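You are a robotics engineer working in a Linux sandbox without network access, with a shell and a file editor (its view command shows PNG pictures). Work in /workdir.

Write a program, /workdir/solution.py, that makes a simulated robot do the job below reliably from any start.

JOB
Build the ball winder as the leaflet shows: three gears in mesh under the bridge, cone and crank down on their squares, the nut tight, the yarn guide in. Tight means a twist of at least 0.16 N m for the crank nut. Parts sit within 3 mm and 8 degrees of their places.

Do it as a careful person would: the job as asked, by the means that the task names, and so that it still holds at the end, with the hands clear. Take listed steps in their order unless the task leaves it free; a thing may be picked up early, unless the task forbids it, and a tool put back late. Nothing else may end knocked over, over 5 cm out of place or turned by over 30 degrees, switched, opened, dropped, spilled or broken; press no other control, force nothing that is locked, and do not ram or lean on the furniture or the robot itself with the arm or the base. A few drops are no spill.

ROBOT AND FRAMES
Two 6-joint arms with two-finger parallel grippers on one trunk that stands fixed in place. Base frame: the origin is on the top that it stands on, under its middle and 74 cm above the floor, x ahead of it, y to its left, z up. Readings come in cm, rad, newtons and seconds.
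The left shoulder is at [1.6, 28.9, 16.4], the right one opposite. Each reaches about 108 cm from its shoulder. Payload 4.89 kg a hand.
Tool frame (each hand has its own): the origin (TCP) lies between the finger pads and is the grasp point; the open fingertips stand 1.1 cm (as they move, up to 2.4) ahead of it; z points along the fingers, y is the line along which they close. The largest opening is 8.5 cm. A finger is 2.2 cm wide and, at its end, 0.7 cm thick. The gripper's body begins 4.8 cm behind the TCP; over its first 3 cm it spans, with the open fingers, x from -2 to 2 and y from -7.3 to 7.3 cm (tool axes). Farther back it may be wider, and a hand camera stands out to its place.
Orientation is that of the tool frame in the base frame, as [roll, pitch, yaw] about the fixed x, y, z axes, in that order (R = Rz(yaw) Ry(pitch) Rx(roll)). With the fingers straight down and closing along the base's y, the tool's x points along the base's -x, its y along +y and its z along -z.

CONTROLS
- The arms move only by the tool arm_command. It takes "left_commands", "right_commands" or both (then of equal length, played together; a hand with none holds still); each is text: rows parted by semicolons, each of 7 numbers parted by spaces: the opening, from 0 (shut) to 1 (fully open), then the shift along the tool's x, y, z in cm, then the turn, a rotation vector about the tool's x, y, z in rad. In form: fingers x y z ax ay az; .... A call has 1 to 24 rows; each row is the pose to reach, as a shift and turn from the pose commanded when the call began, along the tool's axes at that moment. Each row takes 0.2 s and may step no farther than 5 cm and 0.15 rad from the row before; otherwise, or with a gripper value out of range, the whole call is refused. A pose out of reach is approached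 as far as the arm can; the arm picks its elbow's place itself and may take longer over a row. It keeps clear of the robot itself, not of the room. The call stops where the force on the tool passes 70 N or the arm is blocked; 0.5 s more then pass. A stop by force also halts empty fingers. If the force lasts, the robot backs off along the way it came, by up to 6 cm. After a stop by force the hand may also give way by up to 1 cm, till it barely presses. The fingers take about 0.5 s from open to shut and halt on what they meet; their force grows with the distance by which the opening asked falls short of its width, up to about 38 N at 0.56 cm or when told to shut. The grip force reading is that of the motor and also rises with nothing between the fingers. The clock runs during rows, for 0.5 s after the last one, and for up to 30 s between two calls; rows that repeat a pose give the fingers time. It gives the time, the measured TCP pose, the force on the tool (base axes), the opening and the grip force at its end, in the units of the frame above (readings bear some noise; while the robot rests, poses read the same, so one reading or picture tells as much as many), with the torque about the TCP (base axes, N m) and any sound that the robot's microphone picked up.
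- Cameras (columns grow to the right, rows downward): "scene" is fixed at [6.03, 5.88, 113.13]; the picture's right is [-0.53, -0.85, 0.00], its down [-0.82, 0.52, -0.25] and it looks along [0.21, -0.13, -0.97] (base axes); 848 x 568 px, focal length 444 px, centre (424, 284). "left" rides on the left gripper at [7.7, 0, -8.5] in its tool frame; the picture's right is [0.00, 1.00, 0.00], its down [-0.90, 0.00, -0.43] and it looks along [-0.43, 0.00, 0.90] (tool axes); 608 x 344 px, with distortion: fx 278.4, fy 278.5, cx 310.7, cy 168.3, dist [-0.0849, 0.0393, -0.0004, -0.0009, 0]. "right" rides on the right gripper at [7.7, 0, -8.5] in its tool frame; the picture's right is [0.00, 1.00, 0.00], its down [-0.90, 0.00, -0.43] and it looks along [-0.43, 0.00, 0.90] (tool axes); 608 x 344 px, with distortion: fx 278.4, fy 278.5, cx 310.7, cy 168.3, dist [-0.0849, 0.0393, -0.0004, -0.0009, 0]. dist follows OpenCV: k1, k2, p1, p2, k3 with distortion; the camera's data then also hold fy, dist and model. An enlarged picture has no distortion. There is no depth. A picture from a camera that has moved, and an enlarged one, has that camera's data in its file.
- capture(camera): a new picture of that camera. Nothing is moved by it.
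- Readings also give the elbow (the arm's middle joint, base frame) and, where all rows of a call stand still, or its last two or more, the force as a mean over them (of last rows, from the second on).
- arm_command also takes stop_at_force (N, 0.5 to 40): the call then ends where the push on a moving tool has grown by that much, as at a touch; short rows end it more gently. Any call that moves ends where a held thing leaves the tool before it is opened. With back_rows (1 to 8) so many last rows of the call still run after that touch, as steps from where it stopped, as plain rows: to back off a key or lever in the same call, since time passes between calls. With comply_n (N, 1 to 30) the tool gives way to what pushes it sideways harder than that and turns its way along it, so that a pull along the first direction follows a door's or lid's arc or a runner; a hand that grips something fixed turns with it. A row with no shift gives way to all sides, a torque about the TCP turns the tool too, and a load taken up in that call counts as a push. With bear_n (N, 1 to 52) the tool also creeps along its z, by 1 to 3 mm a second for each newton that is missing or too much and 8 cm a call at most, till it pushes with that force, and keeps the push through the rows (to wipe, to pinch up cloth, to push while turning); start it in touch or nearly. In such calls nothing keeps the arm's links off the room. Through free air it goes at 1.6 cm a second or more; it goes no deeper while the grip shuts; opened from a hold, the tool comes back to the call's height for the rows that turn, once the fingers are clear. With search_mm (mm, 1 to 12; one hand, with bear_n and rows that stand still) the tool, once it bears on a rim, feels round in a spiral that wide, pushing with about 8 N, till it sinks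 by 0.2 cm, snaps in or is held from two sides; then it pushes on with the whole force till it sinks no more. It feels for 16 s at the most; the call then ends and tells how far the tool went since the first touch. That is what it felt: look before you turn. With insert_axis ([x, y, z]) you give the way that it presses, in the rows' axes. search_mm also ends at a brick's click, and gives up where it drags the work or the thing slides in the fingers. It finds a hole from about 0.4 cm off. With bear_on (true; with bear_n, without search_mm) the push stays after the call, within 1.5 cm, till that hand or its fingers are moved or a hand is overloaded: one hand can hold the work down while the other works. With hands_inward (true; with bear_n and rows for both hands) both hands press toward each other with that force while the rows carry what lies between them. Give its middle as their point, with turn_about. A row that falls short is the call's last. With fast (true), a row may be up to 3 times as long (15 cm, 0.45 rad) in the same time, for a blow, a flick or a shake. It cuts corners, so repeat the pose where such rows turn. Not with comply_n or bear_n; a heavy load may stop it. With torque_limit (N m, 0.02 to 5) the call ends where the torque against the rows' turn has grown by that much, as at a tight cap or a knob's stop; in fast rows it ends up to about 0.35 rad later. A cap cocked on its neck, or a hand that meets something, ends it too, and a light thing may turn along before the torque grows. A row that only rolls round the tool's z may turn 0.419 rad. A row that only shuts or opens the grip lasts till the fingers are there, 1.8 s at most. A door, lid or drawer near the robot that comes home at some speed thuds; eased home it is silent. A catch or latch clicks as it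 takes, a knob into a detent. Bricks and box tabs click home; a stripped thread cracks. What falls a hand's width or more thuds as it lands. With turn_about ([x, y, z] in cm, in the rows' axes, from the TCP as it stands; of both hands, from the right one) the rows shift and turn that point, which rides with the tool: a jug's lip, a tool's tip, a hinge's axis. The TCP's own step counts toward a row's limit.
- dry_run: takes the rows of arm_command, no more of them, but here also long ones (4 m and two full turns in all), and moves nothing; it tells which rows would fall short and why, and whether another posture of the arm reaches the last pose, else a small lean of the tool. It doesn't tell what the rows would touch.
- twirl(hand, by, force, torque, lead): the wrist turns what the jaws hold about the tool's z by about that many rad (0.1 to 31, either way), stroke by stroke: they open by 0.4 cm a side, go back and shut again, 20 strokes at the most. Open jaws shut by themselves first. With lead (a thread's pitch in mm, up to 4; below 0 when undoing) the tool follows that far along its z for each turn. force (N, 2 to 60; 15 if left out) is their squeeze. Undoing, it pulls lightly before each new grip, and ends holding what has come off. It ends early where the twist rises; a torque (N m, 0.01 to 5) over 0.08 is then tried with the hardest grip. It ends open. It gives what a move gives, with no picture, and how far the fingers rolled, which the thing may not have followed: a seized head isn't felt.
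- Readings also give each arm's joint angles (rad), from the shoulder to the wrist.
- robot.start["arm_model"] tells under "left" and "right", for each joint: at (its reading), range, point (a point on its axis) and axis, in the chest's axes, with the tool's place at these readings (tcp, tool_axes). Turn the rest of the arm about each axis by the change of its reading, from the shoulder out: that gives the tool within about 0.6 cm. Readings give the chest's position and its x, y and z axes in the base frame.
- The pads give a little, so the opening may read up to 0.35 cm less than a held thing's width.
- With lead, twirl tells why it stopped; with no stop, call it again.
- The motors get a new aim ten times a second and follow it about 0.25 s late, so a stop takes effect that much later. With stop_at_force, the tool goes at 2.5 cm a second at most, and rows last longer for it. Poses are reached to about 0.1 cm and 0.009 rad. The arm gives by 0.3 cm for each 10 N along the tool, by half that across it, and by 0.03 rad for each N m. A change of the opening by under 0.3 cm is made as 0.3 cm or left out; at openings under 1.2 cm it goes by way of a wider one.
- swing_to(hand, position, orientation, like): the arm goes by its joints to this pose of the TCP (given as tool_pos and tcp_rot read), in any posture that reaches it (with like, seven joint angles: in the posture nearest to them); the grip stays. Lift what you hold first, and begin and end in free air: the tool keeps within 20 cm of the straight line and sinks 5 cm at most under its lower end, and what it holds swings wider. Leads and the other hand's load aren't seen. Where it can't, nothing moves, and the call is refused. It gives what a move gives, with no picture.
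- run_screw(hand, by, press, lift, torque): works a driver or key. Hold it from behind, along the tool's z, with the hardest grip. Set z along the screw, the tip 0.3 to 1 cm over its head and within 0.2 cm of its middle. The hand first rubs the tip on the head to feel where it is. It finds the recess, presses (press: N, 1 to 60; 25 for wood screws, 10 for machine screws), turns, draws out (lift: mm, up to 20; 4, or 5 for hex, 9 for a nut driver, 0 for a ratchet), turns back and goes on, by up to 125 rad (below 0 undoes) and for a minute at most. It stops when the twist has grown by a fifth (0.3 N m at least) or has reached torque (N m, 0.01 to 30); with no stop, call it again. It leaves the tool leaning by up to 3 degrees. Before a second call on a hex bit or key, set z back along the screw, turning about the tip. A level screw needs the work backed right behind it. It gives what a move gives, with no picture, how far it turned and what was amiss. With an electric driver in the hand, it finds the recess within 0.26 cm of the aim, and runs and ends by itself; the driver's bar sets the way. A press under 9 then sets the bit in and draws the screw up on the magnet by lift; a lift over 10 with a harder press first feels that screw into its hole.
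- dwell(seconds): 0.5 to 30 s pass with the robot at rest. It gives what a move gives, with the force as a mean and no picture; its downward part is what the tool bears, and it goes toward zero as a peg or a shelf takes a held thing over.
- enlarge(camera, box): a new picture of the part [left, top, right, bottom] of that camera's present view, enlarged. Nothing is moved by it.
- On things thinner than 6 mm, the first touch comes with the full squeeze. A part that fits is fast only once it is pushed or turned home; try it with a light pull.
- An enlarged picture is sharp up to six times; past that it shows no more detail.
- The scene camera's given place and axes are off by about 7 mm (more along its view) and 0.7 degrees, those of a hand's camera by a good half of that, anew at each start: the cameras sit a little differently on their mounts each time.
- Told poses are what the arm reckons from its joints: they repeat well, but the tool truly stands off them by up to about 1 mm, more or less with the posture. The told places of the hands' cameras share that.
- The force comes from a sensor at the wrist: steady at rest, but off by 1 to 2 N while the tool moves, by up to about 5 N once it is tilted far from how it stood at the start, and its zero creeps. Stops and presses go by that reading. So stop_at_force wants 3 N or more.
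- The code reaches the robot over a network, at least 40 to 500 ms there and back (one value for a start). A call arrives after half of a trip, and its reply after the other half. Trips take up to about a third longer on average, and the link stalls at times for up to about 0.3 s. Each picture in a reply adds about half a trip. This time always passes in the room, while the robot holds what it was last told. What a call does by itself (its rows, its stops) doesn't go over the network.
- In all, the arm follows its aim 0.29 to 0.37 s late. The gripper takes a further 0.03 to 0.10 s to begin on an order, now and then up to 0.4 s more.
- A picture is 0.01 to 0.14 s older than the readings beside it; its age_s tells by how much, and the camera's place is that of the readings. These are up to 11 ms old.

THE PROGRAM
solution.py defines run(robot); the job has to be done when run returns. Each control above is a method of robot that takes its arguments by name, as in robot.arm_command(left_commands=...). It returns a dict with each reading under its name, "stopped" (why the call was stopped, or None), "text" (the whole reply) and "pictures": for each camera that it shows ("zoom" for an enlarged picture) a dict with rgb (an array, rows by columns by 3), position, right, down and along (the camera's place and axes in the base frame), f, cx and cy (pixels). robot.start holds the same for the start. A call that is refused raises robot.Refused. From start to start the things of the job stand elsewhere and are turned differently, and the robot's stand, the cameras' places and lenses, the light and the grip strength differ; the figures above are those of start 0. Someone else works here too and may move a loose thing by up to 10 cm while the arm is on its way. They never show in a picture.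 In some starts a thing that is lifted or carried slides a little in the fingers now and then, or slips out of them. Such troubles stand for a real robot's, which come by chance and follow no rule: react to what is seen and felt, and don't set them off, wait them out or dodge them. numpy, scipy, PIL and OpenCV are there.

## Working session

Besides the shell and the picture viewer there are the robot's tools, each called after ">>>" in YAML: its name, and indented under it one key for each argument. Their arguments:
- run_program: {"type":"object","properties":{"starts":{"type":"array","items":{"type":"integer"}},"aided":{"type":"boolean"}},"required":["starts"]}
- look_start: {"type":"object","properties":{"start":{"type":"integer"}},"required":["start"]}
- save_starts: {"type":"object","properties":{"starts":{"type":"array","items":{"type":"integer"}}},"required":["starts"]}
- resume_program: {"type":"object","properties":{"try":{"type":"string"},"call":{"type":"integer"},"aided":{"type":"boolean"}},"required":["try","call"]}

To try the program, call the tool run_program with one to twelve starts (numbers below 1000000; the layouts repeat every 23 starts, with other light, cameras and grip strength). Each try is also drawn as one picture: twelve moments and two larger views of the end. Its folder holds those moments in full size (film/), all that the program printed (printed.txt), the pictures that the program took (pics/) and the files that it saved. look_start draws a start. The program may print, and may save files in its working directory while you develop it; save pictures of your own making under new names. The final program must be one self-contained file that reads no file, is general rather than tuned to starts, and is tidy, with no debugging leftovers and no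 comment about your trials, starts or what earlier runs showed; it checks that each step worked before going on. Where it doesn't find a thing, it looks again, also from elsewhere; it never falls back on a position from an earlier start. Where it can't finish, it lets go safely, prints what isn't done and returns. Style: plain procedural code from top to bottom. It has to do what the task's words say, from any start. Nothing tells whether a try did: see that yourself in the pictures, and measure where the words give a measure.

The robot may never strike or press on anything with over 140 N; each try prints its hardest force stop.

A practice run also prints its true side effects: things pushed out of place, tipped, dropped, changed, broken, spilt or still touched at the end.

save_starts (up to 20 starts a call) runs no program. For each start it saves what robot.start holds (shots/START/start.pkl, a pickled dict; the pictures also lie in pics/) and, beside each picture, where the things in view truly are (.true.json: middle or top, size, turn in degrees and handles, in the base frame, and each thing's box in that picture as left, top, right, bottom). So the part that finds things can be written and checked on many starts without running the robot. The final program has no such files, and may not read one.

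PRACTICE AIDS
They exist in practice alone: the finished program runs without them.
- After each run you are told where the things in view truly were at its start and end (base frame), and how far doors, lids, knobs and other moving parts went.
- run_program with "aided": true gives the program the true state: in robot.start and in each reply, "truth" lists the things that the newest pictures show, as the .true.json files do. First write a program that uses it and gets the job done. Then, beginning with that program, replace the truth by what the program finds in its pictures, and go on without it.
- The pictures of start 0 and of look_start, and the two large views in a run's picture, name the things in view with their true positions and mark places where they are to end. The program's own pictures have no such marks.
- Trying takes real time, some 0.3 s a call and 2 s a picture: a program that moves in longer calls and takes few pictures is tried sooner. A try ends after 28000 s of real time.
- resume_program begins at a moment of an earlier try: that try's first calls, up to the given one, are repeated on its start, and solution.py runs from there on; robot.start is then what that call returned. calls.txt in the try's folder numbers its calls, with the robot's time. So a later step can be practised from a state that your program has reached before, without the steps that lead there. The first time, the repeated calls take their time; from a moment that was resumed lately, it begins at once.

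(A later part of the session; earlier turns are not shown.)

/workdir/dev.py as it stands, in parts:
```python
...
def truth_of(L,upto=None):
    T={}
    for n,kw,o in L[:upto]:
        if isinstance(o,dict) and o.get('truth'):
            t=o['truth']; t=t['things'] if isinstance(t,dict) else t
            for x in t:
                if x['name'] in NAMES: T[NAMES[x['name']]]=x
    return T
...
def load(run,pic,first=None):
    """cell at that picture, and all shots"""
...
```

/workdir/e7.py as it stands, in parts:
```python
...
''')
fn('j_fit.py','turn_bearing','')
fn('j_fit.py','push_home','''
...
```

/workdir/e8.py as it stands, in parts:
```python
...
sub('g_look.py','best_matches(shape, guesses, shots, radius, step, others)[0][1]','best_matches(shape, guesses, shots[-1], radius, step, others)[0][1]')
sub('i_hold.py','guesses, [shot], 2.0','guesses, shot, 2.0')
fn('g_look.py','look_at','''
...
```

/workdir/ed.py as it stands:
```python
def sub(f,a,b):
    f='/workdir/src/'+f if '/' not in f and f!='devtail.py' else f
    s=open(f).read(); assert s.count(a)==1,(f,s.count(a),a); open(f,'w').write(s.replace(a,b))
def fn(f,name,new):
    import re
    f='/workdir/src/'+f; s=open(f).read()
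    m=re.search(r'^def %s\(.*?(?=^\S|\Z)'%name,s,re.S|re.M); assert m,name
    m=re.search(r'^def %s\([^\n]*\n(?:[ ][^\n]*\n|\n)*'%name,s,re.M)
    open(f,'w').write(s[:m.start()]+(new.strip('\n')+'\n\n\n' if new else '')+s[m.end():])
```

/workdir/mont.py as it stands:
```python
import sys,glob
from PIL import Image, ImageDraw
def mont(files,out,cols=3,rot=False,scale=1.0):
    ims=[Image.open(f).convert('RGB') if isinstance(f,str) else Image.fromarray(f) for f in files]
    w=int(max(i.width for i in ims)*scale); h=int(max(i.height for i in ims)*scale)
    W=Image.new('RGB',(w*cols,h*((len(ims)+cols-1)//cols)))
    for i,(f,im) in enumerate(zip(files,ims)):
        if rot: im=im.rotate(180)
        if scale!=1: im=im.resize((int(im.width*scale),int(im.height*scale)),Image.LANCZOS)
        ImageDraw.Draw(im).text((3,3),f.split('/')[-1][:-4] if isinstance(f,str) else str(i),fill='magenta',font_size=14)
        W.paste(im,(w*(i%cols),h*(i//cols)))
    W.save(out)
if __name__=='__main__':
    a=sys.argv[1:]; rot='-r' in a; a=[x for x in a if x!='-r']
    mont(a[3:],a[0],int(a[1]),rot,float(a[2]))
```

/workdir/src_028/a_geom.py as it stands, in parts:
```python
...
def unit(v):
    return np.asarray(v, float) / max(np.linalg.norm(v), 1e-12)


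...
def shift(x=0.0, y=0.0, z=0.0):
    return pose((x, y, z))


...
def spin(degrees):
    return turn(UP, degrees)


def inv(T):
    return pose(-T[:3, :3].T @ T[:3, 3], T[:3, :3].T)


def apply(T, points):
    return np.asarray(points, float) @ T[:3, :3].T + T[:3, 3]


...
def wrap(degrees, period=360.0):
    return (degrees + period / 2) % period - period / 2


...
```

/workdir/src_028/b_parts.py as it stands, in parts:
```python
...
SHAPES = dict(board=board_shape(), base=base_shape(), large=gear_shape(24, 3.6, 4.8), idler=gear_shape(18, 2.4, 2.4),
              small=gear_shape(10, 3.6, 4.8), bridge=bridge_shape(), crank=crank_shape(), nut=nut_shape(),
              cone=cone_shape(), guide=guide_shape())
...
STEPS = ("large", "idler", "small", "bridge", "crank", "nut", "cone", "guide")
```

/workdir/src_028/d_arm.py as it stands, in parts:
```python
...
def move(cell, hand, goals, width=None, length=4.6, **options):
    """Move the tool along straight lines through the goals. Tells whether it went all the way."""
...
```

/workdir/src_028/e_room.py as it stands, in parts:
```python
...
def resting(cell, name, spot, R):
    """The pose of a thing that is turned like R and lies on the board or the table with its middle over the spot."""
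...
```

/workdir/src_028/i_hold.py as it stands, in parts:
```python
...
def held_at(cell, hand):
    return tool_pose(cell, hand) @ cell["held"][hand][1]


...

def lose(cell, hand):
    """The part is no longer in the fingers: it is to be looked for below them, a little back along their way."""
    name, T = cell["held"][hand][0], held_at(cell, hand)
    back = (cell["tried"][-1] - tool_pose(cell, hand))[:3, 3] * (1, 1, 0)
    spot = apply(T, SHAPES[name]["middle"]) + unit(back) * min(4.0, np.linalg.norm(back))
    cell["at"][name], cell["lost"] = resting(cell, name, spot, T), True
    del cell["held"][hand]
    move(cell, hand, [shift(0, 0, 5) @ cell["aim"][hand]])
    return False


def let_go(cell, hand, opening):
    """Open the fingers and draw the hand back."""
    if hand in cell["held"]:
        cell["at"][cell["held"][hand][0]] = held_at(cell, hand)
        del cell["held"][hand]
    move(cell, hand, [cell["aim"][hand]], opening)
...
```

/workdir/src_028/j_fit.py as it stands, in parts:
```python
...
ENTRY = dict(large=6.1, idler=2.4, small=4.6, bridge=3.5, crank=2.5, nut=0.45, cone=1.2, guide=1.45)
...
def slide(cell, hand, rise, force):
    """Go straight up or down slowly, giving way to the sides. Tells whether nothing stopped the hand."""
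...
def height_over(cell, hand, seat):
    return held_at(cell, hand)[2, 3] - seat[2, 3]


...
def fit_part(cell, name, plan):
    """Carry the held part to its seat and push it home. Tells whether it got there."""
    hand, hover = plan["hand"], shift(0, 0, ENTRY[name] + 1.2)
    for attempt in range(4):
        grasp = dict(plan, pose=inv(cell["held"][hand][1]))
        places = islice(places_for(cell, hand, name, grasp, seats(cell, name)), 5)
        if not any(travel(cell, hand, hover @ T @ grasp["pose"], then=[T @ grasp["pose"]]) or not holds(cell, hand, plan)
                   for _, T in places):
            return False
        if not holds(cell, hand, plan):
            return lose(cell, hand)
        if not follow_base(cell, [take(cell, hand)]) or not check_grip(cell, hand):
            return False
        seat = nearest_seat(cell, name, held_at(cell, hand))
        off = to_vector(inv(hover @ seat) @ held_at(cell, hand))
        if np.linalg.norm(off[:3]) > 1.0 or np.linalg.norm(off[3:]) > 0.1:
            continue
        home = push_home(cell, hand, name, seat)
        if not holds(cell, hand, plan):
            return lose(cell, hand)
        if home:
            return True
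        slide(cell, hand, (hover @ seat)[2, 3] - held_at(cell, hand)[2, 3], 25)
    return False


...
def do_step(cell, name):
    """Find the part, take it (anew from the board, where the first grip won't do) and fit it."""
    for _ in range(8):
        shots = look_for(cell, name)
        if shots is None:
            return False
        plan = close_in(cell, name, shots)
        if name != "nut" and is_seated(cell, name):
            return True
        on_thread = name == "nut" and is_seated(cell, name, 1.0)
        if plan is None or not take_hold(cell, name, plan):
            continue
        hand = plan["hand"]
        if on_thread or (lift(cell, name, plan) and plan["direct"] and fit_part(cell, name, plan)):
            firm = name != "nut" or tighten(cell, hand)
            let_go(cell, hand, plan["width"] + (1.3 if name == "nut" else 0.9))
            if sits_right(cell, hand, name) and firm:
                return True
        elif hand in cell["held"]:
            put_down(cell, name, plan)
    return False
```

```bash
cd /workdir && grep -E "s\)$|lose|search_near|confirm|locate|^> do_step" runs/028_start74/notes.txt | cut -c1-170
```

```text
= sightings  crank [pic0 pic1 pic2 pic3] -> [[0.60 (8.41 -25.73 0.00 h30.0 t0.0)] [0.12 (24.80 -28.70 0.90 h0.0 t0.0)] [0.11 (6.82 -58.69 0.00 h60.0 t0.0)] [0.08 (20.15 -
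> do_step  large #48 t=56
    > confirm  large (20.00 36.90 0.90 h5.0 t0.0) #48 t=56
      = locate  large [pic10] (20.00 36.90 0.90 h5.0 t0.0) -> [0.78 (20.10 37.02 1.02 h52.4 t1.7)]  
    < confirm  -> [pic10]  
  > close_in  large [pic10] #52 t=75
  < close_in  -> plan[left direct=True cost=7.3 w=4.0/6.2 G=(0.16 -0.59 4.00 h-75.0 t30.0)]  
< do_step  -> True  (6s)
> do_step  idler #86 t=150
    > confirm  idler (32.25 38.65 0.90 h15.0 t0.0) #86 t=150
      = locate  idler [pic18] (32.25 38.65 0.90 h15.0 t0.0) -> [0.86 (32.25 38.62 1.01 h14.0 t0.1)]  
    < confirm  -> [pic18]  
  > close_in  idler [pic18] #90 t=156
  < close_in  -> plan[left direct=True cost=1.2 w=4.0/6.2 G=(-0.00 -0.00 3.72 h15.0 t0.0)]  
< do_step  -> True  (4s)
> do_step  small #112 t=191
    > confirm  small (33.45 17.45 0.90 h27.0 t0.0) #112 t=191
      = locate  small [pic24] (33.45 17.45 0.90 h27.0 t0.0) -> [0.81 (33.53 17.33 1.14 h62.4 t0.1)]  
    < confirm  -> [pic24]  
  > close_in  small [pic24] #116 t=196
  < close_in  -> plan[left direct=True cost=0.3 w=4.0/6.2 G=(0.00 0.00 3.82 h-90.0 t0.0)]  
> do_step  bridge #138 t=231
    > confirm  bridge (34.17 1.90 1.70 h0.1 t0.0) #138 t=231
      = locate  bridge [pic30] (34.17 1.90 1.70 h0.1 t0.0) -> [0.81 (34.12 1.98 1.78 h0.0 t0.6)]  
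    < confirm  -> [pic30]  
  > close_in  bridge [pic30] #142 t=237
  < close_in  -> plan[left direct=True cost=1.1 w=5.6/7.8 G=(0.00 -0.50 1.99 h-90.0 t0.0)]  
> do_step  crank #164 t=273
    > confirm  crank (8.41 -25.73 0.00 h30.0 t0.0) #164 t=273
      = locate  crank [pic36] (8.41 -25.73 0.00 h30.0 t0.0) -> [0.68 (8.74 -25.55 0.13 h31.5 t0.3)]  
    < confirm  -> [pic36]  
  > close_in  crank [pic36] #170 t=283
  < close_in  -> plan[right direct=False cost=12.6 w=3.4/5.6 G=(5.17 0.22 4.62 h60.0 t10.0)]  
    > lose  right #182 t=303
    < lose  -> False  
    > search_near  crank (9.65 -22.71 0.99 h3.4 t1.5) #183 t=304
      = locate  crank [pic39] (9.65 -22.71 0.99 h3.4 t1.5) 13.00 -> [0.70 (8.64 -19.30 1.44 h9.9 t74.1)]  (94s)
      > confirm  crank (8.64 -19.30 1.44 h9.9 t74.1) #187 t=307
        = locate  crank [pic40] (8.64 -19.30 1.44 h9.9 t74.1) -> [0.73 (8.61 -19.40 1.48 h-159.2 t90.4)]  (7s)
        = locate  crank [pic40 pic41] (8.61 -19.40 1.48 h-159.2 t90.4) -> [0.65 (8.61 -19.40 1.47 h-160.4 t90.4)]  (8s)
      < confirm  -> [pic40 pic41]  (16s)
    < search_near  -> [pic40 pic41]  (110s)
  < look_for  -> [pic40 pic41]  (110s)
  > close_in  crank [pic40 pic41] #195 t=352
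  < close_in  -> plan[right direct=False cost=24.2 w=9.2/8.5 G=(2.33 -1.53 0.89 h88.7 t104.6)]  (6s)
    > lose  right #207 t=386
    < lose  -> False  
    > search_near  crank (33.56 -25.04 1.57 h0.6 t30.4) #208 t=388
      = locate  crank [pic44] (33.56 -25.04 1.57 h0.6 t30.4) 13.00 -> [0.74 (37.25 -29.93 2.23 h177.1 t90.7)]  (92s)
      > confirm  crank (37.25 -29.93 2.23 h177.1 t90.7) #212 t=392
        = locate  crank [pic45] (37.25 -29.93 2.23 h177.1 t90.7) -> [0.57 (37.26 -29.88 2.32 h175.1 t92.8)]  (7s)
        = locate  crank [pic45 pic46] (37.26 -29.88 2.32 h175.1 t92.8) -> [0.61 (37.24 -29.93 2.25 h177.6 t90.2)]  (8s)
      < confirm  -> [pic45 pic46]  (16s)
    < search_near  -> [pic45 pic46]  (108s)
  < look_for  -> [pic45 pic46]  (108s)
  > close_in  crank [pic45 pic46] #220 t=437
  < close_in  -> plan[right direct=False cost=21.2 w=9.2/8.5 G=(2.35 0.66 1.15 h-90.0 t30.2)]  (8s)
    > confirm  crank (39.21 -27.45 1.44 h89.9 t15.1) #235 t=481
      = locate  crank [pic49] (39.21 -27.45 1.44 h89.9 t15.1) -> [0.74 (39.14 -27.52 0.99 h90.1 t0.6)]  
    < confirm  -> [pic49]  
  > close_in  crank [pic49] #239 t=485
  < close_in  -> plan[right direct=True cost=1.8 w=4.4/6.6 G=(2.20 -0.00 2.70 h180.0 t0.0)]  
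    > lose  right #249 t=504
    < lose  -> False  
    > search_near  crank (31.34 -2.61 0.92 h160.6 t0.5) #250 t=505
      = locate  crank [pic51] (31.34 -2.61 0.92 h160.6 t0.5) 13.00 -> [0.80 (34.38 -0.31 2.33 h-20.6 t90.2)]  (87s)
      > confirm  crank (34.38 -0.31 2.33 h-20.6 t90.2) #254 t=508
        = locate  crank [pic52] (34.38 -0.31 2.33 h-20.6 t90.2) -> [0.69 (34.38 -0.28 2.33 h-21.2 t90.2)]  (7s)
        = locate  crank [pic52 pic53] (34.38 -0.28 2.33 h-21.2 t90.2) -> [0.67 (34.36 -0.27 2.25 h157.9 t89.9)]  (7s)
      < confirm  -> [pic52 pic53]  (14s)
    < search_near  -> [pic52 pic53]  (102s)
  < look_for  -> [pic52 pic53]  (102s)
  > close_in  crank [pic52 pic53] #262 t=553
  < close_in  -> plan[right direct=False cost=22.4 w=9.2/8.5 G=(2.35 0.53 1.71 h-89.5 t29.9)]  (14s)
    > lose  right #275 t=596
    < lose  -> False  
    > search_near  crank (37.16 -22.79 0.91 h45.0 t0.3) #276 t=598
      = locate  crank [pic56] (37.16 -22.79 0.91 h45.0 t0.3) 13.00 -> [0.71 (36.63 -29.25 1.54 h51.8 t6.2)]  (82s)
      > confirm  crank (36.63 -29.25 1.54 h51.8 t6.2) #280 t=602
        = locate  crank [pic57] (36.63 -29.25 1.54 h51.8 t6.2) -> [0.63 (36.65 -29.27 1.02 h52.4 t0.5)]  
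      < confirm  -> [pic57]  
    < search_near  -> [pic57]  (83s)
  < look_for  -> [pic57]  (83s)
  > close_in  crank [pic57] #284 t=636
  < close_in  -> plan[right direct=True cost=2.0 w=4.4/6.6 G=(2.20 0.00 2.70 h0.0 t0.0)]  
< do_step  -> True  (439s)
> do_step  nut #306 t=672
    > confirm  nut (25.05 -28.80 0.90 h11.2 t0.0) #306 t=672
      = locate  nut [pic63] (25.05 -28.80 0.90 h11.2 t0.0) -> [0.70 (24.98 -28.74 1.03 h6.5 t0.5)]  
    < confirm  -> [pic63]  
  > close_in  nut [pic63] #310 t=678
  < close_in  -> plan[left direct=False cost=20.5 w=4.7/6.9 G=(0.02 0.00 3.13 h-165.0 t0.5)]  (11s)
    > confirm  nut (37.75 19.82 0.98 h134.8 t0.2) #329 t=730
      = locate  nut [pic66] (37.75 19.82 0.98 h134.8 t0.2) -> [0.78 (37.73 19.85 1.00 h134.7 t0.7)]  
    < confirm  -> [pic66]  
  > close_in  nut [pic66] #333 t=732
  < close_in  -> plan[left direct=True cost=0.4 w=4.6/6.8 G=(0.00 0.00 2.69 h-157.5 t0.0)]  
< do_step  -> True  (15s)
> do_step  cone #372 t=944
    > confirm  cone (37.83 -15.66 0.90 h0.0 t0.0) #372 t=944
      = locate  cone [pic75] (37.83 -15.66 0.90 h0.0 t0.0) -> [0.75 (37.88 -15.85 1.09 h3.1 t0.1)]  
    < confirm  -> [pic75]  
  > close_in  cone [pic75] #378 t=953
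  < close_in  -> plan[right direct=True cost=0.4 w=5.5/7.8 G=(-0.00 -0.00 6.80 h15.0 t0.0)]  
> do_step  guide #405 t=995
    > confirm  guide (28.73 -29.11 1.30 h90.1 t0.0) #405 t=995
      = locate  guide [pic81] (28.73 -29.11 1.30 h90.1 t0.0) -> [0.59 (28.61 -29.30 0.91 h91.6 t0.9)]  
    < confirm  -> [pic81]  
  > close_in  guide [pic81] #409 t=1000
  < close_in  -> plan[right direct=True cost=1.7 w=3.0/5.2 G=(0.00 -0.00 8.65 h180.0 t0.0)]  
```

```bash
cd /workdir && cat > t28.py <<'EOF'
from dev import *
for run in sorted(r for pat in sys.argv[1:] for r in glob.glob('runs/%s_start*'%pat)):
    L=pickle.load(open(run+'/log.pkl','rb')); T=truth_of(L)
    print(run[5:],' '.join('%s t%s z%.1f'%(n[:3],T[n]['tilt'],T[n]['centre'][2]) for n in STEPS if n in T))
EOF
python3 t28.py 028; sed -n '/^> do_step  nut/,/^> do_step  cone/p' runs/028_start73/notes.txt | cut -c1-250 | grep -vE "locate|confirm|look_for"
```

```text
028_start66 lar t0 z4.7 idl t0 z3.5 sma t0 z4.7 bri t0 z5.4 cra t3 z8.0 nut t0 z8.1 con t0 z9.9 gui t0 z7.7
028_start67 lar t0 z4.7 idl t0 z3.5 sma t0 z4.7 bri t0 z5.4 cra t3 z8.0 nut t0 z8.1 con t0 z9.9 gui t0 z7.7
028_start68 lar t0 z4.7 idl t0 z3.5 sma t0 z4.7 bri t0 z5.4 cra t3 z8.0 nut t0 z8.1 con t0 z9.9 gui t0 z7.7
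028_start70 lar t0 z4.7 idl t0 z3.5 sma t0 z4.7 bri t0 z5.4 cra t3 z8.0 nut t0 z8.1 con t0 z9.9 gui t0 z7.7
028_start71 lar t0 z4.7 idl t0 z3.5 sma t0 z4.7 bri t0 z5.4 cra t3 z8.0 nut t0 z8.1 con t0 z9.9 gui t0 z7.7
028_start73 lar t0 z4.7 idl t0 z3.5 sma t0 z4.7 bri t0 z5.4 cra t3 z8.0 nut t0 z8.1 con t0 z9.9 gui t0 z7.7
028_start74 lar t0 z4.7 idl t0 z3.5 sma t0 z4.7 bri t0 z5.4 cra t3 z8.0 nut t0 z8.1 con t0 z9.9 gui t0 z7.7
028_start76 lar t0 z4.7 idl t0 z3.5 sma t0 z4.7 bri t0 z5.4 cra t3 z8.0 nut t0 z8.1 con t0 z9.9 gui t0 z7.7
028_start79 lar t0 z4.7 idl t0 z3.5 sma t0 z4.7 bri t0 z5.4 cra t3 z8.0 nut t0 z8.1 con t0 z9.9 gui t0 z7.7
028_start80 lar t0 z4.7 idl t0 z3.5 sma t0 z4.7 bri t0 z5.4 cra t3 z8.0 nut t0 z8.1 con t0 z9.9 gui t0 z7.7
> do_step  nut #208 t=346
  > close_in  nut [pic44] #214 t=354
    refined nut [pic45] 0.76 (20.55 -35.80 1.01 h8.2 t1.1) by [ 0.02  0.03 -0.02] [1.1  1.07 0.03]
    refined nut [pic44 pic45] 0.67 (20.57 -35.78 0.95 h8.1 t1.7) by [-0.    0.01 -0.06] [ 0.81 -0.97 -0.06]
  < close_in  -> plan[right direct=False cost=14.9 w=4.6/6.8 G=(0.74 0.00 2.92 h0.0 t30.0)]  
  = is_seated  nut 1.00 -> False off [ -8.38 -43.22  -7.04   0.98   0.58  -0.  ] 
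  > take_hold  nut plan[right direct=False cost=14.9 w=4.6/6.8 G=(0.74 0.00 2.92 h0.0 t30.0)] #218 t=360
    #220 t=364 arm_command {'stop_at_force': 8} [21.31, -35.76, 3.89] F [0.3, -0.2, 1.2] M [0.07, -0.05, -0.07] w 4.64 |  []
  < take_hold  -> False  
    > search_near  nut (20.55 -35.80 1.01 h8.2 t1.1) #227 t=372
    < search_near  -> [pic48]  (5s)
  > close_in  nut [pic48] #235 t=387
    refined nut [pic49] 0.56 (24.82 -32.94 1.00 h9.2 t0.3) by [ 0.04 -0.1  -0.01] [-0.12  0.53  0.01]
    refined nut [pic48 pic49] 0.41 (24.93 -32.87 1.17 h9.5 t4.7) by [0.03 0.08 0.17] [-0.58 -4.79  0.33]
  < close_in  -> plan[left direct=True cost=4.8 w=4.6/6.8 G=(0.00 0.00 2.69 h-112.5 t0.0)]  
  = is_seated  nut 1.00 -> False off [ -4.45 -40.93  -7.05  -0.25   0.2   -0.  ] 
  > take_hold  nut plan[left direct=True cost=4.8 w=4.6/6.8 G=(0.00 0.00 2.69 h-112.5 t0.0)] #241 t=398
    #243 t=403 arm_command {'stop_at_force': 8} [24.9, -32.88, 3.67] F [0.3, -0.8, 0.8] M [0.11, 0.05, 0.02] w 4.6 |  []
  < take_hold  -> True  
  > lift  nut plan[left direct=True cost=4.8 w=4.6/6.8 G=(0.00 0.00 2.69 h-112.5 t0.0)] #244 t=404
  < lift  -> True  
  > fit_part  nut plan[left direct=True cost=4.8 w=4.6/6.8 G=(0.00 0.00 2.69 h-112.5 t0.0)] #245 t=406
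    = follow_base  [pic50] -> True (22.64 1.99 -0.00 h0.4 t0.0) sup 0.79 
    refined nut [pic51] 0.53 (22.66 8.16 9.75 h45.8 t1.6) by [-0.01 -0.04  0.02] [ 0.73 -1.57  0.47]
    > push_home  left nut (22.60 8.21 8.05 h45.8 t0.0) #251 t=415
      #253 t=419 arm_command {'comply_n': 2, 'stop_at_force': 5} [22.59, 8.29, 10.69] F [-0.2, -1.0, 0.2] M [0.17, 0.01, 0.01] w 2.75 | row 9 (left hand): the force on the tool changed by as much as was asked; t []
    < push_home  -> True  
  < fit_part  -> True  
  > tighten  left #253 t=419
    #254 t=424 arm_command {'bear_n': 5, 'comply_n': 2} [22.54, 8.24, 10.65] F [3.8, 3.5, 3.3] M [0.04, 0.09, 0.03] w 2.75 |  []
    #255 t=486 twirl {'hand': 'left', 'by': 15.707963267948966, 'lead': 1.25, 'torque': 0.21} [22.48, 8.27, 10.25] F [0.0, -0.2, 0.4] M [0.02, -0.01, 0.01] w 4.16 |  ['fingers rolled: 15.359', 'strokes: 6']
    refined nut [pic52] 0.72 (22.56 8.24 7.71 h-84.4 t0.2) by [ 0.07 -0.08  0.12] [0.92 0.84 1.3 ]
    #258 t=551 twirl {'hand': 'left', 'by': 15.707963267948966, 'lead': 1.25, 'torque': 0.21} [22.39, 8.31, 9.95] F [0.3, -0.7, 0.2] M [0.1, 0.04, 0.01] w 4.16 |  ['fingers rolled: 15.708', 'strokes: 6']
    refined nut [pic53] 0.70 (22.48 8.30 7.41 h-83.9 t0.2) by [ 0.08 -0.05  0.12] [1.06 0.74 1.61]
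    #261 t=586 twirl {'hand': 'left', 'by': 12.566370614359172, 'lead': 1.25, 'torque': 0.21} [22.38, 8.27, 9.86] F [0.3, -0.8, -0.1] M [0.11, 0.04, 0.0] w 4.12 | the twist at the wrist rose to the torque asked for ['fingers rolled: 3.526', 'strokes:
    refined nut [pic54] 0.59 (22.33 8.35 7.35 h55.0 t0.1) by [-0.08  0.11  0.15] [-1.27  2.65  4.77]
    > twist_on_nut  left #263 t=587
    < twist_on_nut  -> 0.46  
  < tighten  -> True  
  > sits_right  left nut #273 t=602
    = follow_base  [pic55] -> True (22.41 2.19 -0.00 h1.0 t0.0) sup 0.84 
    = follow_crank  [pic55] -> None (22.36 8.45 6.07 h178.0 t4.8) 
    refined nut [pic56] 0.61 (22.33 8.44 7.31 h46.5 t0.2) by [-0.    0.09 -0.03] [-0.1  -0.09 -8.56]
    = is_seated  nut -> True off [ 0.04  0.   -0.74 -0.18 -0.06 -0.  ] 
  < sits_right  -> True  
< do_step  -> True  (15s)
> do_step  cone #277 t=605
```

```bash
cd /workdir && sed -n '/^> do_step  cone/,/^> do_step  guide/p' runs/028_start76/notes.txt | sed -E "s/arm_command \{[^}]*\}//; s/\| .*stop.*/STOP/" | cut -c1-170 | grep -vE "locate|confirm|look_for" | head -48;  sed -n '/^> do_step  cone/,/^> do_step  guide/p' runs/028_start76/notes.txt | sed -E "s/arm_command \{[^}]*\}//; s/\| .*stop.*/STOP/" | cut -c1-170 | tail -22
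```

```text
> do_step  cone #251 t=528
  > close_in  cone [pic52] #255 t=534
    refined cone [pic53] 0.64 (36.95 -25.06 1.02 h-0.6 t0.1) by [-0.02 -0.02 -0.01] [ 0.14 -0.06 -1.48]
    refined cone [pic52 pic53] 0.69 (36.96 -25.05 1.00 h-0.0 t0.1) by [ 0.02  0.01 -0.02] [-0.03  0.03  0.55]
  < close_in  -> plan[right direct=True cost=0.4 w=5.5/7.8 G=(-0.00 -0.00 6.80 h15.0 t0.0)]  
  = is_seated  cone -> False off [  9.42 -17.55  -4.99  -0.    -0.11  -0.  ] 
  > take_hold  cone plan[right direct=True cost=0.4 w=5.5/7.8 G=(-0.00 -0.00 6.80 h15.0 t0.0)] #259 t=538
    #261 t=543  [36.99, -25.06, 7.76] F [0.6, -1.2, 0.6] M [0.18, 0.07, -0.01] w 5.56 |  []
  < take_hold  -> True  
  > lift  cone plan[right direct=True cost=0.4 w=5.5/7.8 G=(-0.00 -0.00 6.80 h15.0 t0.0)] #262 t=544
  < lift  -> True  
  > fit_part  cone plan[right direct=True cost=0.4 w=5.5/7.8 G=(-0.00 -0.00 6.80 h15.0 t0.0)] #263 t=546
    = follow_base  [pic54] -> True (27.68 -3.11 -0.01 h-0.3 t0.0) sup 0.77 
    refined cone [pic55] 0.73 (27.40 -7.61 8.45 h0.2 t0.2) by [-0.07 -0.04  0.09] [0.13 0.14 0.25]
    > push_home  right cone (27.65 -7.55 5.99 h0.2 t0.0) #268 t=551
      #270 t=555  [27.8, -7.46, 13.94] F [0.9, 0.1, 1.6] M [0.05, -0.02, -0.02] w 3.79 | row 7 (right hand): the force on the tool changed by as much as was asked;  []
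      #272 t=558  [27.75, -7.48, 13.99] F [0.8, -0.1, 1.7] M [0.03, 0.11, 0.01] w 3.79 | row 7 (right hand): the force on the tool changed by as much as was asked;  []
      #274 t=562  [27.74, -7.46, 13.96] F [0.9, -0.3, 1.0] M [0.01, 0.12, -0.01] w 3.79 | row 7 (right hand): the force on the tool changed by as much as was asked;  []
      #276 t=566  [27.71, -7.41, 13.85] F [1.1, 0.2, 1.9] M [0.05, 0.1, 0.0] w 3.79 | row 9 (right hand): the force on the tool changed by as much as was asked;  []
      #278 t=569  [27.73, -7.42, 13.74] F [1.1, 0.7, 1.5] M [0.03, 0.12, 0.0] w 3.79 | row 9 (right hand): the force on the tool changed by as much as was asked;  []
      #280 t=574  [27.79, -7.49, 13.9] F [0.7, -0.1, 1.7] M [0.09, 0.07, -0.01] w 3.79 | row 8 (right hand): the force on the tool changed by as much as was asked;  []
      #282 t=578  [27.79, -7.52, 13.83] F [0.4, -0.7, 1.8] M [0.1, 0.06, -0.01] w 3.79 | row 8 (right hand): the force on the tool changed by as much as was asked;  []
      #284 t=582  [27.82, -7.51, 13.73] F [0.7, -0.8, 1.6] M [0.06, 0.13, -0.01] w 3.79 | row 9 (right hand): the force on the tool changed by as much as was asked;  []
      #286 t=586  [27.82, -7.52, 13.71] F [0.4, -0.3, 1.1] M [0.02, 0.06, 0.01] w 3.79 | row 9 (right hand): the force on the tool changed by as much as was asked;  []
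    < push_home  -> False  
    #287 t=588  [27.76, -7.54, 15.07] F [1.2, -1.0, -0.4] M [0.16, 0.17, -0.01] w 3.79 |  []
    = follow_base  [pic56] -> True (27.65 -3.10 -0.02 h-0.3 t0.0) sup 0.77 
    refined cone [pic57] 0.72 (27.47 -7.59 8.34 h0.1 t1.5) by [-0.02 -0.01 -0.03] [-0.28  1.39  0.52]
    > push_home  right cone (27.63 -7.54 5.98 h0.1 t0.0) #292 t=592
      #294 t=596  [27.73, -7.47, 13.96] F [0.7, -0.7, 1.9] M [0.01, 0.05, 0.01] w 3.77 | row 8 (right hand): the force on the tool changed by as much as was asked;  []
      #296 t=600  [27.64, -7.46, 13.93] F [0.7, -0.3, 1.6] M [0.06, 0.15, 0.0] w 3.77 | row 7 (right hand): the force on the tool changed by as much as was asked;  []
      #298 t=603  [27.67, -7.46, 13.9] F [0.9, -0.4, 1.5] M [0.1, 0.12, 0.0] w 3.77 | row 8 (right hand): the force on the tool changed by as much as was asked;  []
      #300 t=607  [27.71, -7.47, 13.85] F [1.0, -0.5, 1.8] M [0.09, 0.03, 0.0] w 3.77 | row 9 (right hand): the force on the tool changed by as much as was asked;  []
      #302 t=611  [27.65, -7.47, 13.74] F [0.8, -0.5, 1.8] M [0.12, 0.04, -0.01] w 3.77 | row 9 (right hand): the force on the tool changed by as much as was asked;  []
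      #304 t=616  [27.71, -7.43, 13.89] F [1.0, -0.4, 1.1] M [0.0, 0.09, 0.0] w 3.77 | row 8 (right hand): the force on the tool changed by as much as was asked;  []
      #306 t=620  [27.71, -7.5, 13.82] F [0.9, 0.0, 1.4] M [0.03, 0.12, -0.01] w 3.77 | row 9 (right hand): the force on the tool changed by as much as was asked;  []
      #308 t=624  [27.71, -7.46, 13.74] F [1.2, -0.7, 1.8] M [0.07, 0.18, -0.02] w 3.77 | row 9 (right hand): the force on the tool changed by as much as was asked;  []
      #310 t=628  [27.74, -7.5, 13.72] F [0.8, 0.5, 1.6] M [0.0, 0.1, -0.01] w 3.77 | row 9 (right hand): the force on the tool changed by as much as was asked;  []
    < push_home  -> False  
    #311 t=630  [27.69, -7.53, 15.11] F [0.5, -0.4, -0.5] M [0.07, 0.07, -0.02] w 3.77 |  []
    = follow_base  [pic58] -> True (27.67 -3.10 -0.02 h-0.3 t0.0) sup 0.74 
    refined cone [pic59] 0.73 (27.48 -7.58 8.31 h-0.4 t1.2) by [-0.   -0.04 -0.02] [-0.23  1.31 -0.08]
    > push_home  right cone (27.65 -7.54 5.98 h-0.4 t0.0) #316 t=634
      #318 t=638  [27.7, -7.42, 13.96] F [0.6, -0.9, 1.8] M [0.1, 0.06, 0.0] w 3.77 | row 8 (right hand): the force on the tool changed by as much as was asked;  []
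      #320 t=642  [27.63, -7.45, 13.94] F [0.8, -0.6, 1.3] M [0.08, 0.04, -0.01] w 3.77 | row 8 (right hand): the force on the tool changed by as much as was asked;  []
      #322 t=645  [27.63, -7.5, 13.9] F [0.8, -0.4, 1.7] M [0.1, 0.03, -0.01] w 3.77 | row 8 (right hand): the force on the tool changed by as much as was asked;  []
      #324 t=649  [27.58, -7.45, 13.97] F [0.4, -0.6, 1.3] M [0.08, 0.04, 0.01] w 3.77 | row 8 (right hand): the force on the tool changed by as much as was asked;  []
      #326 t=653  [27.6, -7.51, 13.73] F [1.5, 0.0, 1.7] M [0.03, 0.12, 0.02] w 3.77 | row 9 (right hand): the force on the tool changed by as much as was asked;  []
    #376 t=736  [38.68, -18.01, 7.81] F [0.6, -0.4, 0.8] M [0.07, 0.07, 0.0] w 5.52 |  []
  < take_hold  -> True  
  > lift  cone plan[right direct=True cost=0.4 w=5.5/7.8 G=(-0.00 -0.00 6.80 h15.0 t0.0)] #377 t=738
  < lift  -> True  
  > fit_part  cone plan[right direct=True cost=0.4 w=5.5/7.8 G=(-0.00 -0.00 6.80 h15.0 t0.0)] #378 t=740
    = follow_base  [pic65] -> True (27.67 -3.11 -0.03 h-0.3 t0.0) sup 0.78 
    refined cone [pic66] 0.74 (27.53 -7.71 8.36 h-1.9 t0.5) by [-0.05 -0.08 -0.02] [-0.24  0.17 -1.71]
    > push_home  right cone (27.64 -7.55 5.97 h-1.9 t0.0) #383 t=744
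      #385 t=748  [27.79, -7.47, 14.03] F [1.6, -0.5, 1.5] M [0.05, 0.12, 0.0] w 3.77 | row 8 (right hand): the force on the tool changed by as much as was asked;  []
      #387 t=752  [27.69, -7.47, 14.06] F [0.9, 0.3, 1.5] M [-0.02, 0.12, -0.02] w 3.77 | row 7 (right hand): the force on the tool changed by as much as was asked;  []
      #389 t=755  [27.71, -7.45, 13.98] F [1.6, -0.2, 1.9] M [0.06, 0.14, 0.0] w 3.77 | row 8 (right hand): the force on the tool changed by as much as was asked;  []
      #391 t=759  [27.68, -7.46, 13.91] F [1.5, -0.7, 1.6] M [0.14, 0.13, 0.0] w 3.77 | row 8 (right hand): the force on the tool changed by as much as was asked;  []
      #393 t=764  [27.67, -7.49, 12.85] F [0.4, -1.3, 9.4] M [0.01, 0.18, -0.01] w 3.77 |  []
    < push_home  -> True  
  < fit_part  -> True  
  > sits_right  right cone #395 t=767
    = follow_base  [pic67] -> True (27.63 -3.11 -0.03 h-0.4 t0.0) sup 0.78 
    refined cone [pic68] 0.63 (27.55 -7.50 6.05 h44.2 t0.1) by [-0.14  0.05  0.01] [-0.09 -0.23  1.95]
    = is_seated  cone -> True off [-0.01  0.07  0.07 -0.01 -0.11  0.  ] 
  < sits_right  -> True  
< do_step  -> True  (6s)
> do_step  guide #399 t=770
```

```bash
cd /workdir && cat > t29.py <<'EOF'
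from dev import *
L=pickle.load(open(sys.argv[1]+'/log.pkl','rb')); a,b=int(sys.argv[2]),int(sys.argv[3])
for i,(n,kw,o) in enumerate(L):
    if a<=i<=b and n!='dry_run' and n!='enlarge' and isinstance(o,dict):
        h='left' if 'left_commands' in kw else 'right'
        print(i,n[:5],len(kw.get(h+'_commands','').split(';')),{k:v for k,v in kw.items() if 'commands' not in k},'t%.1f'%o['time'],o[h+'_tool_pos'],'w',o[h+'_width'],'g',o[h+'_grasp_force'],'F',o[h+'_ft_force'],(o['stopped'] or '')[:110])
EOF
python3 t29.py runs/028_start74 175 183; echo; python3 t29.py runs/028_start74 200 208; echo;  python3 t29.py runs/028_start74 244 250; echo; python3 t29.py runs/028_start74 266 276; grep -n "refined crank" runs/028_start74/notes.txt | cut -c1-150
```

```text
175 arm_c 1 {} t291.8 [12.97, -21.88, 9.67] w 3.4 g 0.0 F [0.7, 0.1, 0.1] 
176 arm_c 10 {'stop_at_force': 8} t295.0 [13.01, -22.69, 4.8] w 3.4 g 0.0 F [0.4, 0.4, 0.2] 
177 arm_c 1 {} t296.7 [13.03, -22.68, 4.8] w 1.56 g 32.9 F [-0.5, -0.2, 2.5] 
178 arm_c 4 {} t298.4 [13.01, -22.68, 7.25] w 1.56 g 32.9 F [0.4, 0.1, 0.1] 
179 dwell 1 {'seconds': 0.5} t299.6 [13.0, -22.68, 7.24] w 1.56 g 33.1 F [0.3, 0.4, -0.2] 
182 arm_c 21 {} t302.8 [18.64, -21.5, 10.85] w 0.0 g 25.6 F [0.2, -0.3, -0.3] stopped in row 7 (right hand): the held thing left the tool; the commanded pose is now the measured one
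183 arm_c 2 {} t304.0 [18.63, -21.48, 15.83] w 0.0 g 25.6 F [0.6, 0.8, -0.5] 

200 arm_c 1 {} t371.9 [9.88, -16.57, 7.79] w 8.53 g 0.2 F [0.6, 0.2, 0.1] 
201 arm_c 11 {'stop_at_force': 8} t375.0 [10.42, -17.68, 2.96] w 8.53 g 0.1 F [0.1, 0.5, -0.1] 
202 arm_c 1 {} t376.7 [10.41, -17.68, 2.96] w 7.41 g 32.2 F [0.0, 0.4, 0.2] 
203 arm_c 4 {} t378.4 [10.39, -17.73, 5.45] w 7.41 g 32.9 F [0.1, 1.0, -0.8] 
204 dwell 1 {'seconds': 0.5} t379.6 [10.39, -17.73, 5.45] w 7.41 g 32.9 F [0.5, 0.9, -0.5] 
207 arm_c 24 {} t386.4 [39.73, -27.15, 11.04] w 3.26 g 3.5 F [0.0, -0.2, 0.1] stopped in row 24 (right hand): the held thing left the tool; the commanded pose is now the measured one
208 arm_c 2 {} t387.7 [39.71, -27.15, 16.01] w 0.0 g 26.5 F [-0.1, -0.3, -0.1] 

244 arm_c 1 {} t491.9 [39.22, -25.28, 8.72] w 4.39 g 0.1 F [0.3, 0.6, -0.4] 
245 arm_c 11 {'stop_at_force': 8} t494.9 [39.21, -25.27, 3.68] w 4.39 g 0.1 F [1.1, 0.8, 0.5] 
246 arm_c 1 {} t496.2 [39.15, -25.31, 3.66] w 2.58 g 33.2 F [0.8, 0.4, 0.3] 
247 arm_c 4 {} t497.9 [39.16, -25.31, 6.17] w 2.58 g 32.9 F [0.1, 0.3, -1.0] 
249 arm_c 24 {} t503.9 [27.71, 1.83, 13.47] w 0.0 g 26.3 F [1.0, 0.7, 0.3] stopped in row 24 (right hand): the held thing left the tool; the commanded pose is now the measured one
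250 arm_c 2 {} t505.1 [27.72, 1.84, 18.47] w 0.0 g 26.6 F [0.4, 0.8, -0.7] 

267 arm_c 1 {} t580.1 [34.5, 6.29, 5.23] w 8.47 g 0.0 F [-0.4, 1.1, -1.8] 
268 arm_c 11 {'stop_at_force': 8} t583.2 [32.85, 2.33, 2.73] w 8.47 g 0.1 F [0.0, 0.7, -1.8] 
269 arm_c 1 {} t584.9 [32.87, 2.23, 2.75] w 7.41 g 32.6 F [-0.6, 0.8, -1.7] 
270 arm_c 4 {} t586.6 [32.87, 2.23, 5.27] w 7.41 g 32.8 F [-0.9, 1.0, -2.2] 
271 dwell 1 {'seconds': 0.5} t587.7 [32.87, 2.23, 5.28] w 7.41 g 33.0 F [-0.7, 1.1, -2.5] 
274 arm_c 24 {} t594.7 [39.37, -24.6, 13.03] w 7.41 g 33.1 F [-0.6, 1.2, -0.3] 
275 arm_c 5 {} t596.5 [39.48, -24.71, 4.98] w 1.56 g 18.4 F [-0.7, 0.7, 1.4] stopped in row 5 (right hand): the held thing left the tool; the commanded pose is now the measured one
276 arm_c 2 {} t597.8 [39.49, -24.73, 10.0] w 1.56 g 32.8 F [-0.9, 0.7, -0.4] 
149:    refined crank [pic37] 0.66 (8.70 -25.56 0.11 h31.9 t0.7) by [-0.01  0.   -0.05] [0.01 0.95 0.34]
150:    refined crank [pic36 pic37] 0.65 (8.72 -25.56 0.13 h31.7 t0.4) by [ 0.   -0.01  0.04] [ 0.09 -0.4  -0.17]
159:    refined crank [pic38] 0.79 (8.73 -25.59 2.64 h32.2 t1.6) by [ 0.05  0.03 -0.04] [-0.76  1.37  0.54]
174:    refined crank [pic42] 0.64 (8.54 -19.39 1.43 h21.3 t89.8) by [-0.07  0.01  0.03] [ 0.97 -0.7   0.05]
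175:    refined crank [pic40 pic41 pic42] 0.55 (8.57 -19.40 1.54 h22.5 t89.8) by [ 0.02 -0.01  0.06] [-0.42  1.11  0.1 ]
184:    refined crank [pic43] 0.65 (8.55 -19.43 3.85 h-158.5 t90.0) by [ 0.02 -0.03 -0.06] [ 0.02 -0.66 -0.15]
199:    refined crank [pic47] 0.62 (37.23 -30.06 2.28 h178.6 t90.6) by [ 0.01 -0.12 -0.01] [0.43 0.59 0.43]
200:    refined crank [pic45 pic46 pic47] 0.49 (37.28 -29.92 2.07 h-2.5 t89.3) by [ 0.03  0.13 -0.14] [-1.28 -0.61 -0.49]
209:    refined crank [pic48] 0.67 (37.31 -29.96 4.77 h178.8 t90.6) by [ 0.11  0.08 -0.03] [-0.03  0.14  0.02]
218:    refined crank [pic50] 0.60 (39.14 -27.56 0.93 h90.2 t1.0) by [ 0.   -0.03 -0.08] [-0.46  0.2   0.05]
219:    refined crank [pic49 pic50] 0.66 (39.14 -27.53 0.97 h90.1 t0.8) by [-0.    0.02  0.06] [ 0.2  -0.11 -0.03]
242:    refined crank [pic54] 0.68 (34.38 -0.20 2.25 h-21.6 t90.5) by [ 0.02  0.07 -0.  ] [-0.44  0.72  0.05]
243:    refined crank [pic52 pic53 pic54] 0.60 (34.36 -0.26 2.15 h158.5 t89.6) by [-0.02 -0.06 -0.06] [ 0.87 -0.23 -0.06]
252:    refined crank [pic55] 0.54 (34.42 -0.29 4.87 h-21.0 t90.3) by [-0.01 -0.06  0.09] [-0.13 -0.47  0.02]
266:    refined crank [pic58] 0.54 (36.68 -29.20 0.90 h52.2 t0.2) by [ 0.02  0.07 -0.13] [-0.4  -0.22 -0.14]
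267:    refined crank [pic57 pic58] 0.56 (36.65 -29.27 1.00 h52.4 t0.2) by [-0.03 -0.06  0.1 ] [0.06 0.05 0.14]
277:    refined crank [pic60] 0.53 (22.67 8.12 9.82 h-179.8 t0.9) by [ 0.08 -0.02  0.05] [-0.88 -0.22  0.34]
278:    refined crank [pic60] 0.53 (22.68 8.12 9.82 h-179.8 t0.9) by [-0.02 -0.02 -0.05] [-0.88 -0.19  0.33]
279:    refined crank [pic60] 0.54 (22.58 8.11 9.87 h-179.8 t1.9) by [ 0.2  -0.02  0.05] [-0.93  2.49  0.29]
280:    refined crank [pic60] 0.53 (22.67 8.12 9.82 h-179.8 t0.9) by [-0.09 -0.02 -0.16] [-0.88 -4.22  0.36]
287:    refined crank [pic62] 0.61 (22.84 8.22 6.18 h-179.9 t5.0) by [-0.06 -0.04 -0.09] [-0.12 -4.47 -0.06]
```

```bash
cd /workdir && cat > e10.py <<'EOF'
from ed import *
fn('j_fit.py','push_home','''
def lower_onto(cell, hand, name, seat):
    """Set the held part right above its seat and lower it until it is stopped. Gives its height over the seat."""
    above = shift(0, 0, ENTRY[name] + 0.5) @ seat @ inv(cell["held"][hand][1])
    move(cell, hand, [shift(0, 0, above[2, 3] - cell["aim"][hand][2, 3]) @ cell["aim"][hand], above], length=0.5)
    slide(cell, hand, -height_over(cell, hand, seat) - 0.25, dict(nut=5, cone=10).get(name, 18))
    return height_over(cell, hand, seat)


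def find_square(cell, hand, seat):
    """Try the cone on its square at one turn after another until it sinks. Tells whether it did.

    Its hole can't be seen, but the nearer the right turn, the deeper it sits in the chamfer."""
    ways, way, tried, heights = np.arange(-45, 45), 0, [], []
    while len(tried) < 14 and cell["now"][hand + "_width"] > 1:
        tried.append(way)
        heights.append(lower_onto(cell, hand, "cone", seat @ spin(way)))
        if heights[-1] < 0.8:
            return True
        off = np.abs(wrap(ways[:, None] - np.array(tried), 90))
        way = ways[np.argmin(np.var(heights - 0.008 * np.minimum(off, 35), axis=1) + (off.min(1) < 3))]
    return False


def push_home(cell, hand, name, seat):
    """From above its seat, bring the held part down on it, feeling round if it sticks. Tells whether it went home."""
    if name != "cone":
        lower_onto(cell, hand, name, seat)
    elif not find_square(cell, hand, seat):
        return False
    if height_over(cell, hand, seat) > 0.25:
        axis = (-cell["aim"][hand][2, :3]).round(4).tolist()
        move(cell, hand, [cell["aim"][hand]] * 2, bear_n=25 if name == "guide" else 12, search_mm=3, insert_axis=axis)
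        slide(cell, hand, -max(0, height_over(cell, hand, seat)) - 0.25, 18)
    return height_over(cell, hand, seat) < 0.25
''')
fn('i_hold.py','lose','''
def lose(cell, hand):
    """The part has slipped. If the fingers still pinch it, they set it down on the spot; else it has fallen a little
    back along their way. There it is to be looked for."""
    move(cell, hand, [cell["aim"][hand]], 0.0)
    name, T, width = cell["held"][hand][0], held_at(cell, hand), cell["now"][hand + "_width"]
    back = (cell["tried"][-1] - cell["aim"][hand])[:3, 3] * (1, 1, 0)
    spot = apply(T, SHAPES[name]["middle"]) + unit(back) * min(4.0, np.linalg.norm(back))
    cell["at"][name], cell["lost"] = resting(cell, name, spot, T), True
    del cell["held"][hand]
    if width > 0.4:
        move(cell, hand, [shift(0, 0, 2 - cell["aim"][hand][2, 3]) @ cell["aim"][hand]], length=0.4, stop_at_force=5)
        move(cell, hand, [cell["aim"][hand]], width + 1.5)
    move(cell, hand, [shift(0, 0, 7) @ cell["aim"][hand]], length=1.5)
    return False
''')
sub('j_fit.py','    for _ in range(8):\n        shots = look_for','    for _ in range(14):\n        shots = look_for')
sub('j_fit.py','for attempt in range(4):','for _ in range(4):')
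EOF
python3 e10.py; grep -n -B1 -A12 "push_home  left bridge\|push_home  right bridge" runs/028_start68/notes.txt | cut -c1-260 | head -20;  grep -n -A8 "push_home  left large" runs/028_start74/notes.txt | cut -c1-260 | head -20; grep -A14 "do_step  large" runs/028_start70/notes.txt | cut -c1-200
```

```text
146-    refined bridge [pic36] 0.67 (27.70 -1.08 9.74 h-0.2 t0.3) by [ 0.03 -0.03  0.02] [-0.14 -0.06 -0.11]
147:    > push_home  right bridge (27.72 -1.04 4.99 h-0.1 t0.0) #176 t=315
148-      #178 t=321 arm_command {'comply_n': 2, 'stop_at_force': 18} [27.66, -1.54, 8.83] F [0.1, 0.6, 0.6] M [-0.1, -0.01, 0.02] w 3.78 |  ['hardest press of base, trunk or arm so far: 36 N']
149-      #179 t=324 arm_command {'comply_n': 2, 'stop_at_force': 18} [27.72, -1.49, 7.52] F [-0.2, 0.7, 1.3] M [-0.02, 0.01, 0.05] w 3.78 | row 15 (right hand): the force on the tool changed by as much as was asked; ['hardest press of base, trunk or arm so fa
150-      #180 t=330 arm_command {'bear_n': 12, 'search_mm': 3, 'insert_axis': [0.004, 0.0086, 1.0]} [27.71, -1.6, 7.47] F [0.5, 2.0, 1.3] M [-0.03, -0.03, 0.03] w 3.78 | row 2 (right hand): it sank and bears again, or is held from two sides; the ['the right t
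151-      #181 t=332 arm_command {'comply_n': 2, 'stop_at_force': 18} [27.71, -1.61, 7.47] F [-0.3, 1.1, 2.0] M [0.06, -0.06, 0.03] w 3.78 | row 6 (right hand): the force on the tool changed by as much as was asked;  ['hardest press of base, trunk or arm so fa
152-    < push_home  -> False  
153-    #182 t=336 arm_command {'comply_n': 2, 'stop_at_force': 25} [27.68, -1.64, 9.54] F [0.4, 0.0, -0.2] M [-0.02, 0.05, 0.01] w 3.78 |  ['hardest press of base, trunk or arm so far: 36 N']
154-    #183 t=339 arm_command {'comply_n': 2, 'stop_at_force': 25} [27.68, -1.57, 11.62] F [0.2, 0.6, 0.0] M [-0.1, 0.03, 0.01] w 3.78 |  ['hardest press of base, trunk or arm so far: 36 N']
155-    = follow_base  [pic37] -> True (27.71 -2.89 -0.01 h-0.1 t0.0) sup 0.81 
156-    refined bridge [pic38] 0.68 (27.72 -1.02 9.28 h0.1 t2.0) by [-0.03  0.02 -0.45] [-0.76  1.66  0.25]
157:    > push_home  right bridge (27.71 -1.04 4.99 h-0.1 t0.0) #188 t=342
158-      #190 t=347 arm_command {'comply_n': 2, 'stop_at_force': 18} [27.66, -1.57, 9.28] F [0.0, 0.8, 0.1] M [-0.14, 0.0, 0.01] w 3.78 |  ['hardest press of base, trunk or arm so far: 36 N']
159-      #191 t=351 arm_command {'comply_n': 2, 'stop_at_force': 18} [27.66, -1.61, 7.46] F [-2.6, -0.8, 9.2] M [-0.33, -0.02, -0.04] w 3.78 |  ['hardest press of base, trunk or arm so far: 36 N']
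160-    < push_home  -> True  
161-  < fit_part  -> True  
162-  > sits_right  right bridge #193 t=355
163-    = follow_base  [pic39] -> True (27.71 -2.85 -0.00 h-0.1 t0.0) sup 0.83 
164-    refined bridge [pic40] 0.74 (27.70 -1.07 5.11 h0.1 t0.6) by [-0.    0.03  0.07] [-0.24  0.22  0.02]
165-    = is_seated  bridge -> True off [-0.01 -0.07  0.11 -0.34  0.52  0.23] 
32:    > push_home  left large (22.59 8.19 2.40 h0.1 t0.0) #65 t=96
33-      #67 t=104 arm_command {'comply_n': 2, 'stop_at_force': 18} [22.78, 7.58, 9.64] F [-1.2, 0.4, -0.9] M [-0.03, -0.19, -0.11] w 2.18 |  []
34-      #68 t=109 arm_command {'comply_n': 2, 'stop_at_force': 18} [22.76, 7.55, 6.87] F [-1.5, -0.2, -0.2] M [0.0, -0.25, -0.13] w 2.18 | row 23 (left hand): the force on the tool changed by as much as was asked;  []
35-      #69 t=115 arm_command {'bear_n': 12, 'search_mm': 3, 'insert_axis': [-0.5012, -0.0031, 0.8653]} [22.72, 7.5, 6.83] F [-1.0, 0.3, 0.1] M [0.04, -0.2, -0.12] w 2.18 | row 2 (left hand): it sank and bears again, or is held from two sides; the  ['the left
36-      #70 t=117 arm_command {'comply_n': 2, 'stop_at_force': 18} [22.77, 7.49, 6.81] F [-1.1, 0.0, 0.0] M [0.09, -0.19, -0.12] w 2.18 | row 5 (left hand): the force on the tool changed by as much as was asked; t []
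37-    < push_home  -> False  
38-    #71 t=122 arm_command {'comply_n': 2, 'stop_at_force': 25} [22.79, 7.49, 10.24] F [-0.6, 0.4, -1.4] M [0.02, -0.11, -0.07] w 2.18 |  []
39-    #72 t=128 arm_command {'comply_n': 2, 'stop_at_force': 25} [22.76, 7.5, 13.72] F [-1.4, 0.0, -1.1] M [0.03, -0.21, -0.12] w 2.18 |  []
40-    = follow_base  [pic14] -> True (22.59 1.98 0.00 h0.2 t0.0) sup 0.66 
--
42:    > push_home  left large (22.57 8.20 2.40 h0.2 t0.0) #77 t=131
43-      #79 t=138 arm_command {'comply_n': 2, 'stop_at_force': 18} [22.74, 7.54, 9.94] F [-1.4, 0.0, -1.1] M [0.05, -0.21, -0.11] w 2.18 |  []
44-      #80 t=144 arm_command {'comply_n': 2, 'stop_at_force': 18} [22.77, 7.54, 6.81] F [-2.2, 1.4, 8.4] M [0.13, -0.11, -0.11] w 2.18 |  []
45-    < push_home  -> True  
46-  < fit_part  -> True  
47-  > sits_right  left large #82 t=147
48-    = follow_base  [pic16] -> True (22.58 1.96 0.01 h0.2 t0.0) sup 0.83 
49-    refined large [pic17] 0.87 (22.60 8.19 2.41 h0.0 t0.1) by [-0.01 -0.01 -0.02] [-0.07 -0.1   0.11]
50-    = is_seated  large -> True off [ 0.03  0.    0.   -0.07  0.07 -0.11] 
> do_step  large #48 t=56
  > look_for  large #48 t=56
    > confirm  large (22.95 23.50 0.90 h10.0 t0.0) #48 t=56
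      = locate  large [pic10] (22.95 23.50 0.90 h10.0 t0.0) -> [0.84 (23.28 23.16 1.03 h21.7 t0.2)]  
    < confirm  -> [pic10]  
  < look_for  -> [pic10]  
  > close_in  large [pic10] #52 t=75
    refined large [pic11] 0.04 (23.18 23.30 1.36 h21.5 t2.9) by [-0.    0.19  0.33] [-1.18  2.44 -0.2 ]
    = locate  large [pic11] (23.28 23.16 1.03 h21.7 t0.2) -> [0.00 (23.28 23.16 1.03 h21.7 t0.2)]  (5s)
  < close_in  -> None  (6s)
  = is_seated  large -> False off [ 0.52 19.84 -1.37 -0.02  0.16 21.85] 
  > look_for  large #56 t=80
    > confirm  large (23.28 23.16 1.03 h21.7 t0.2) #56 t=80
      = locate  large [pic12] (23.28 23.16 1.03 h21.7 t0.2) -> [0.00 (23.28 23.16 1.03 h21.7 t0.2)]  (4s)
    < confirm  -> None  (4s)
```

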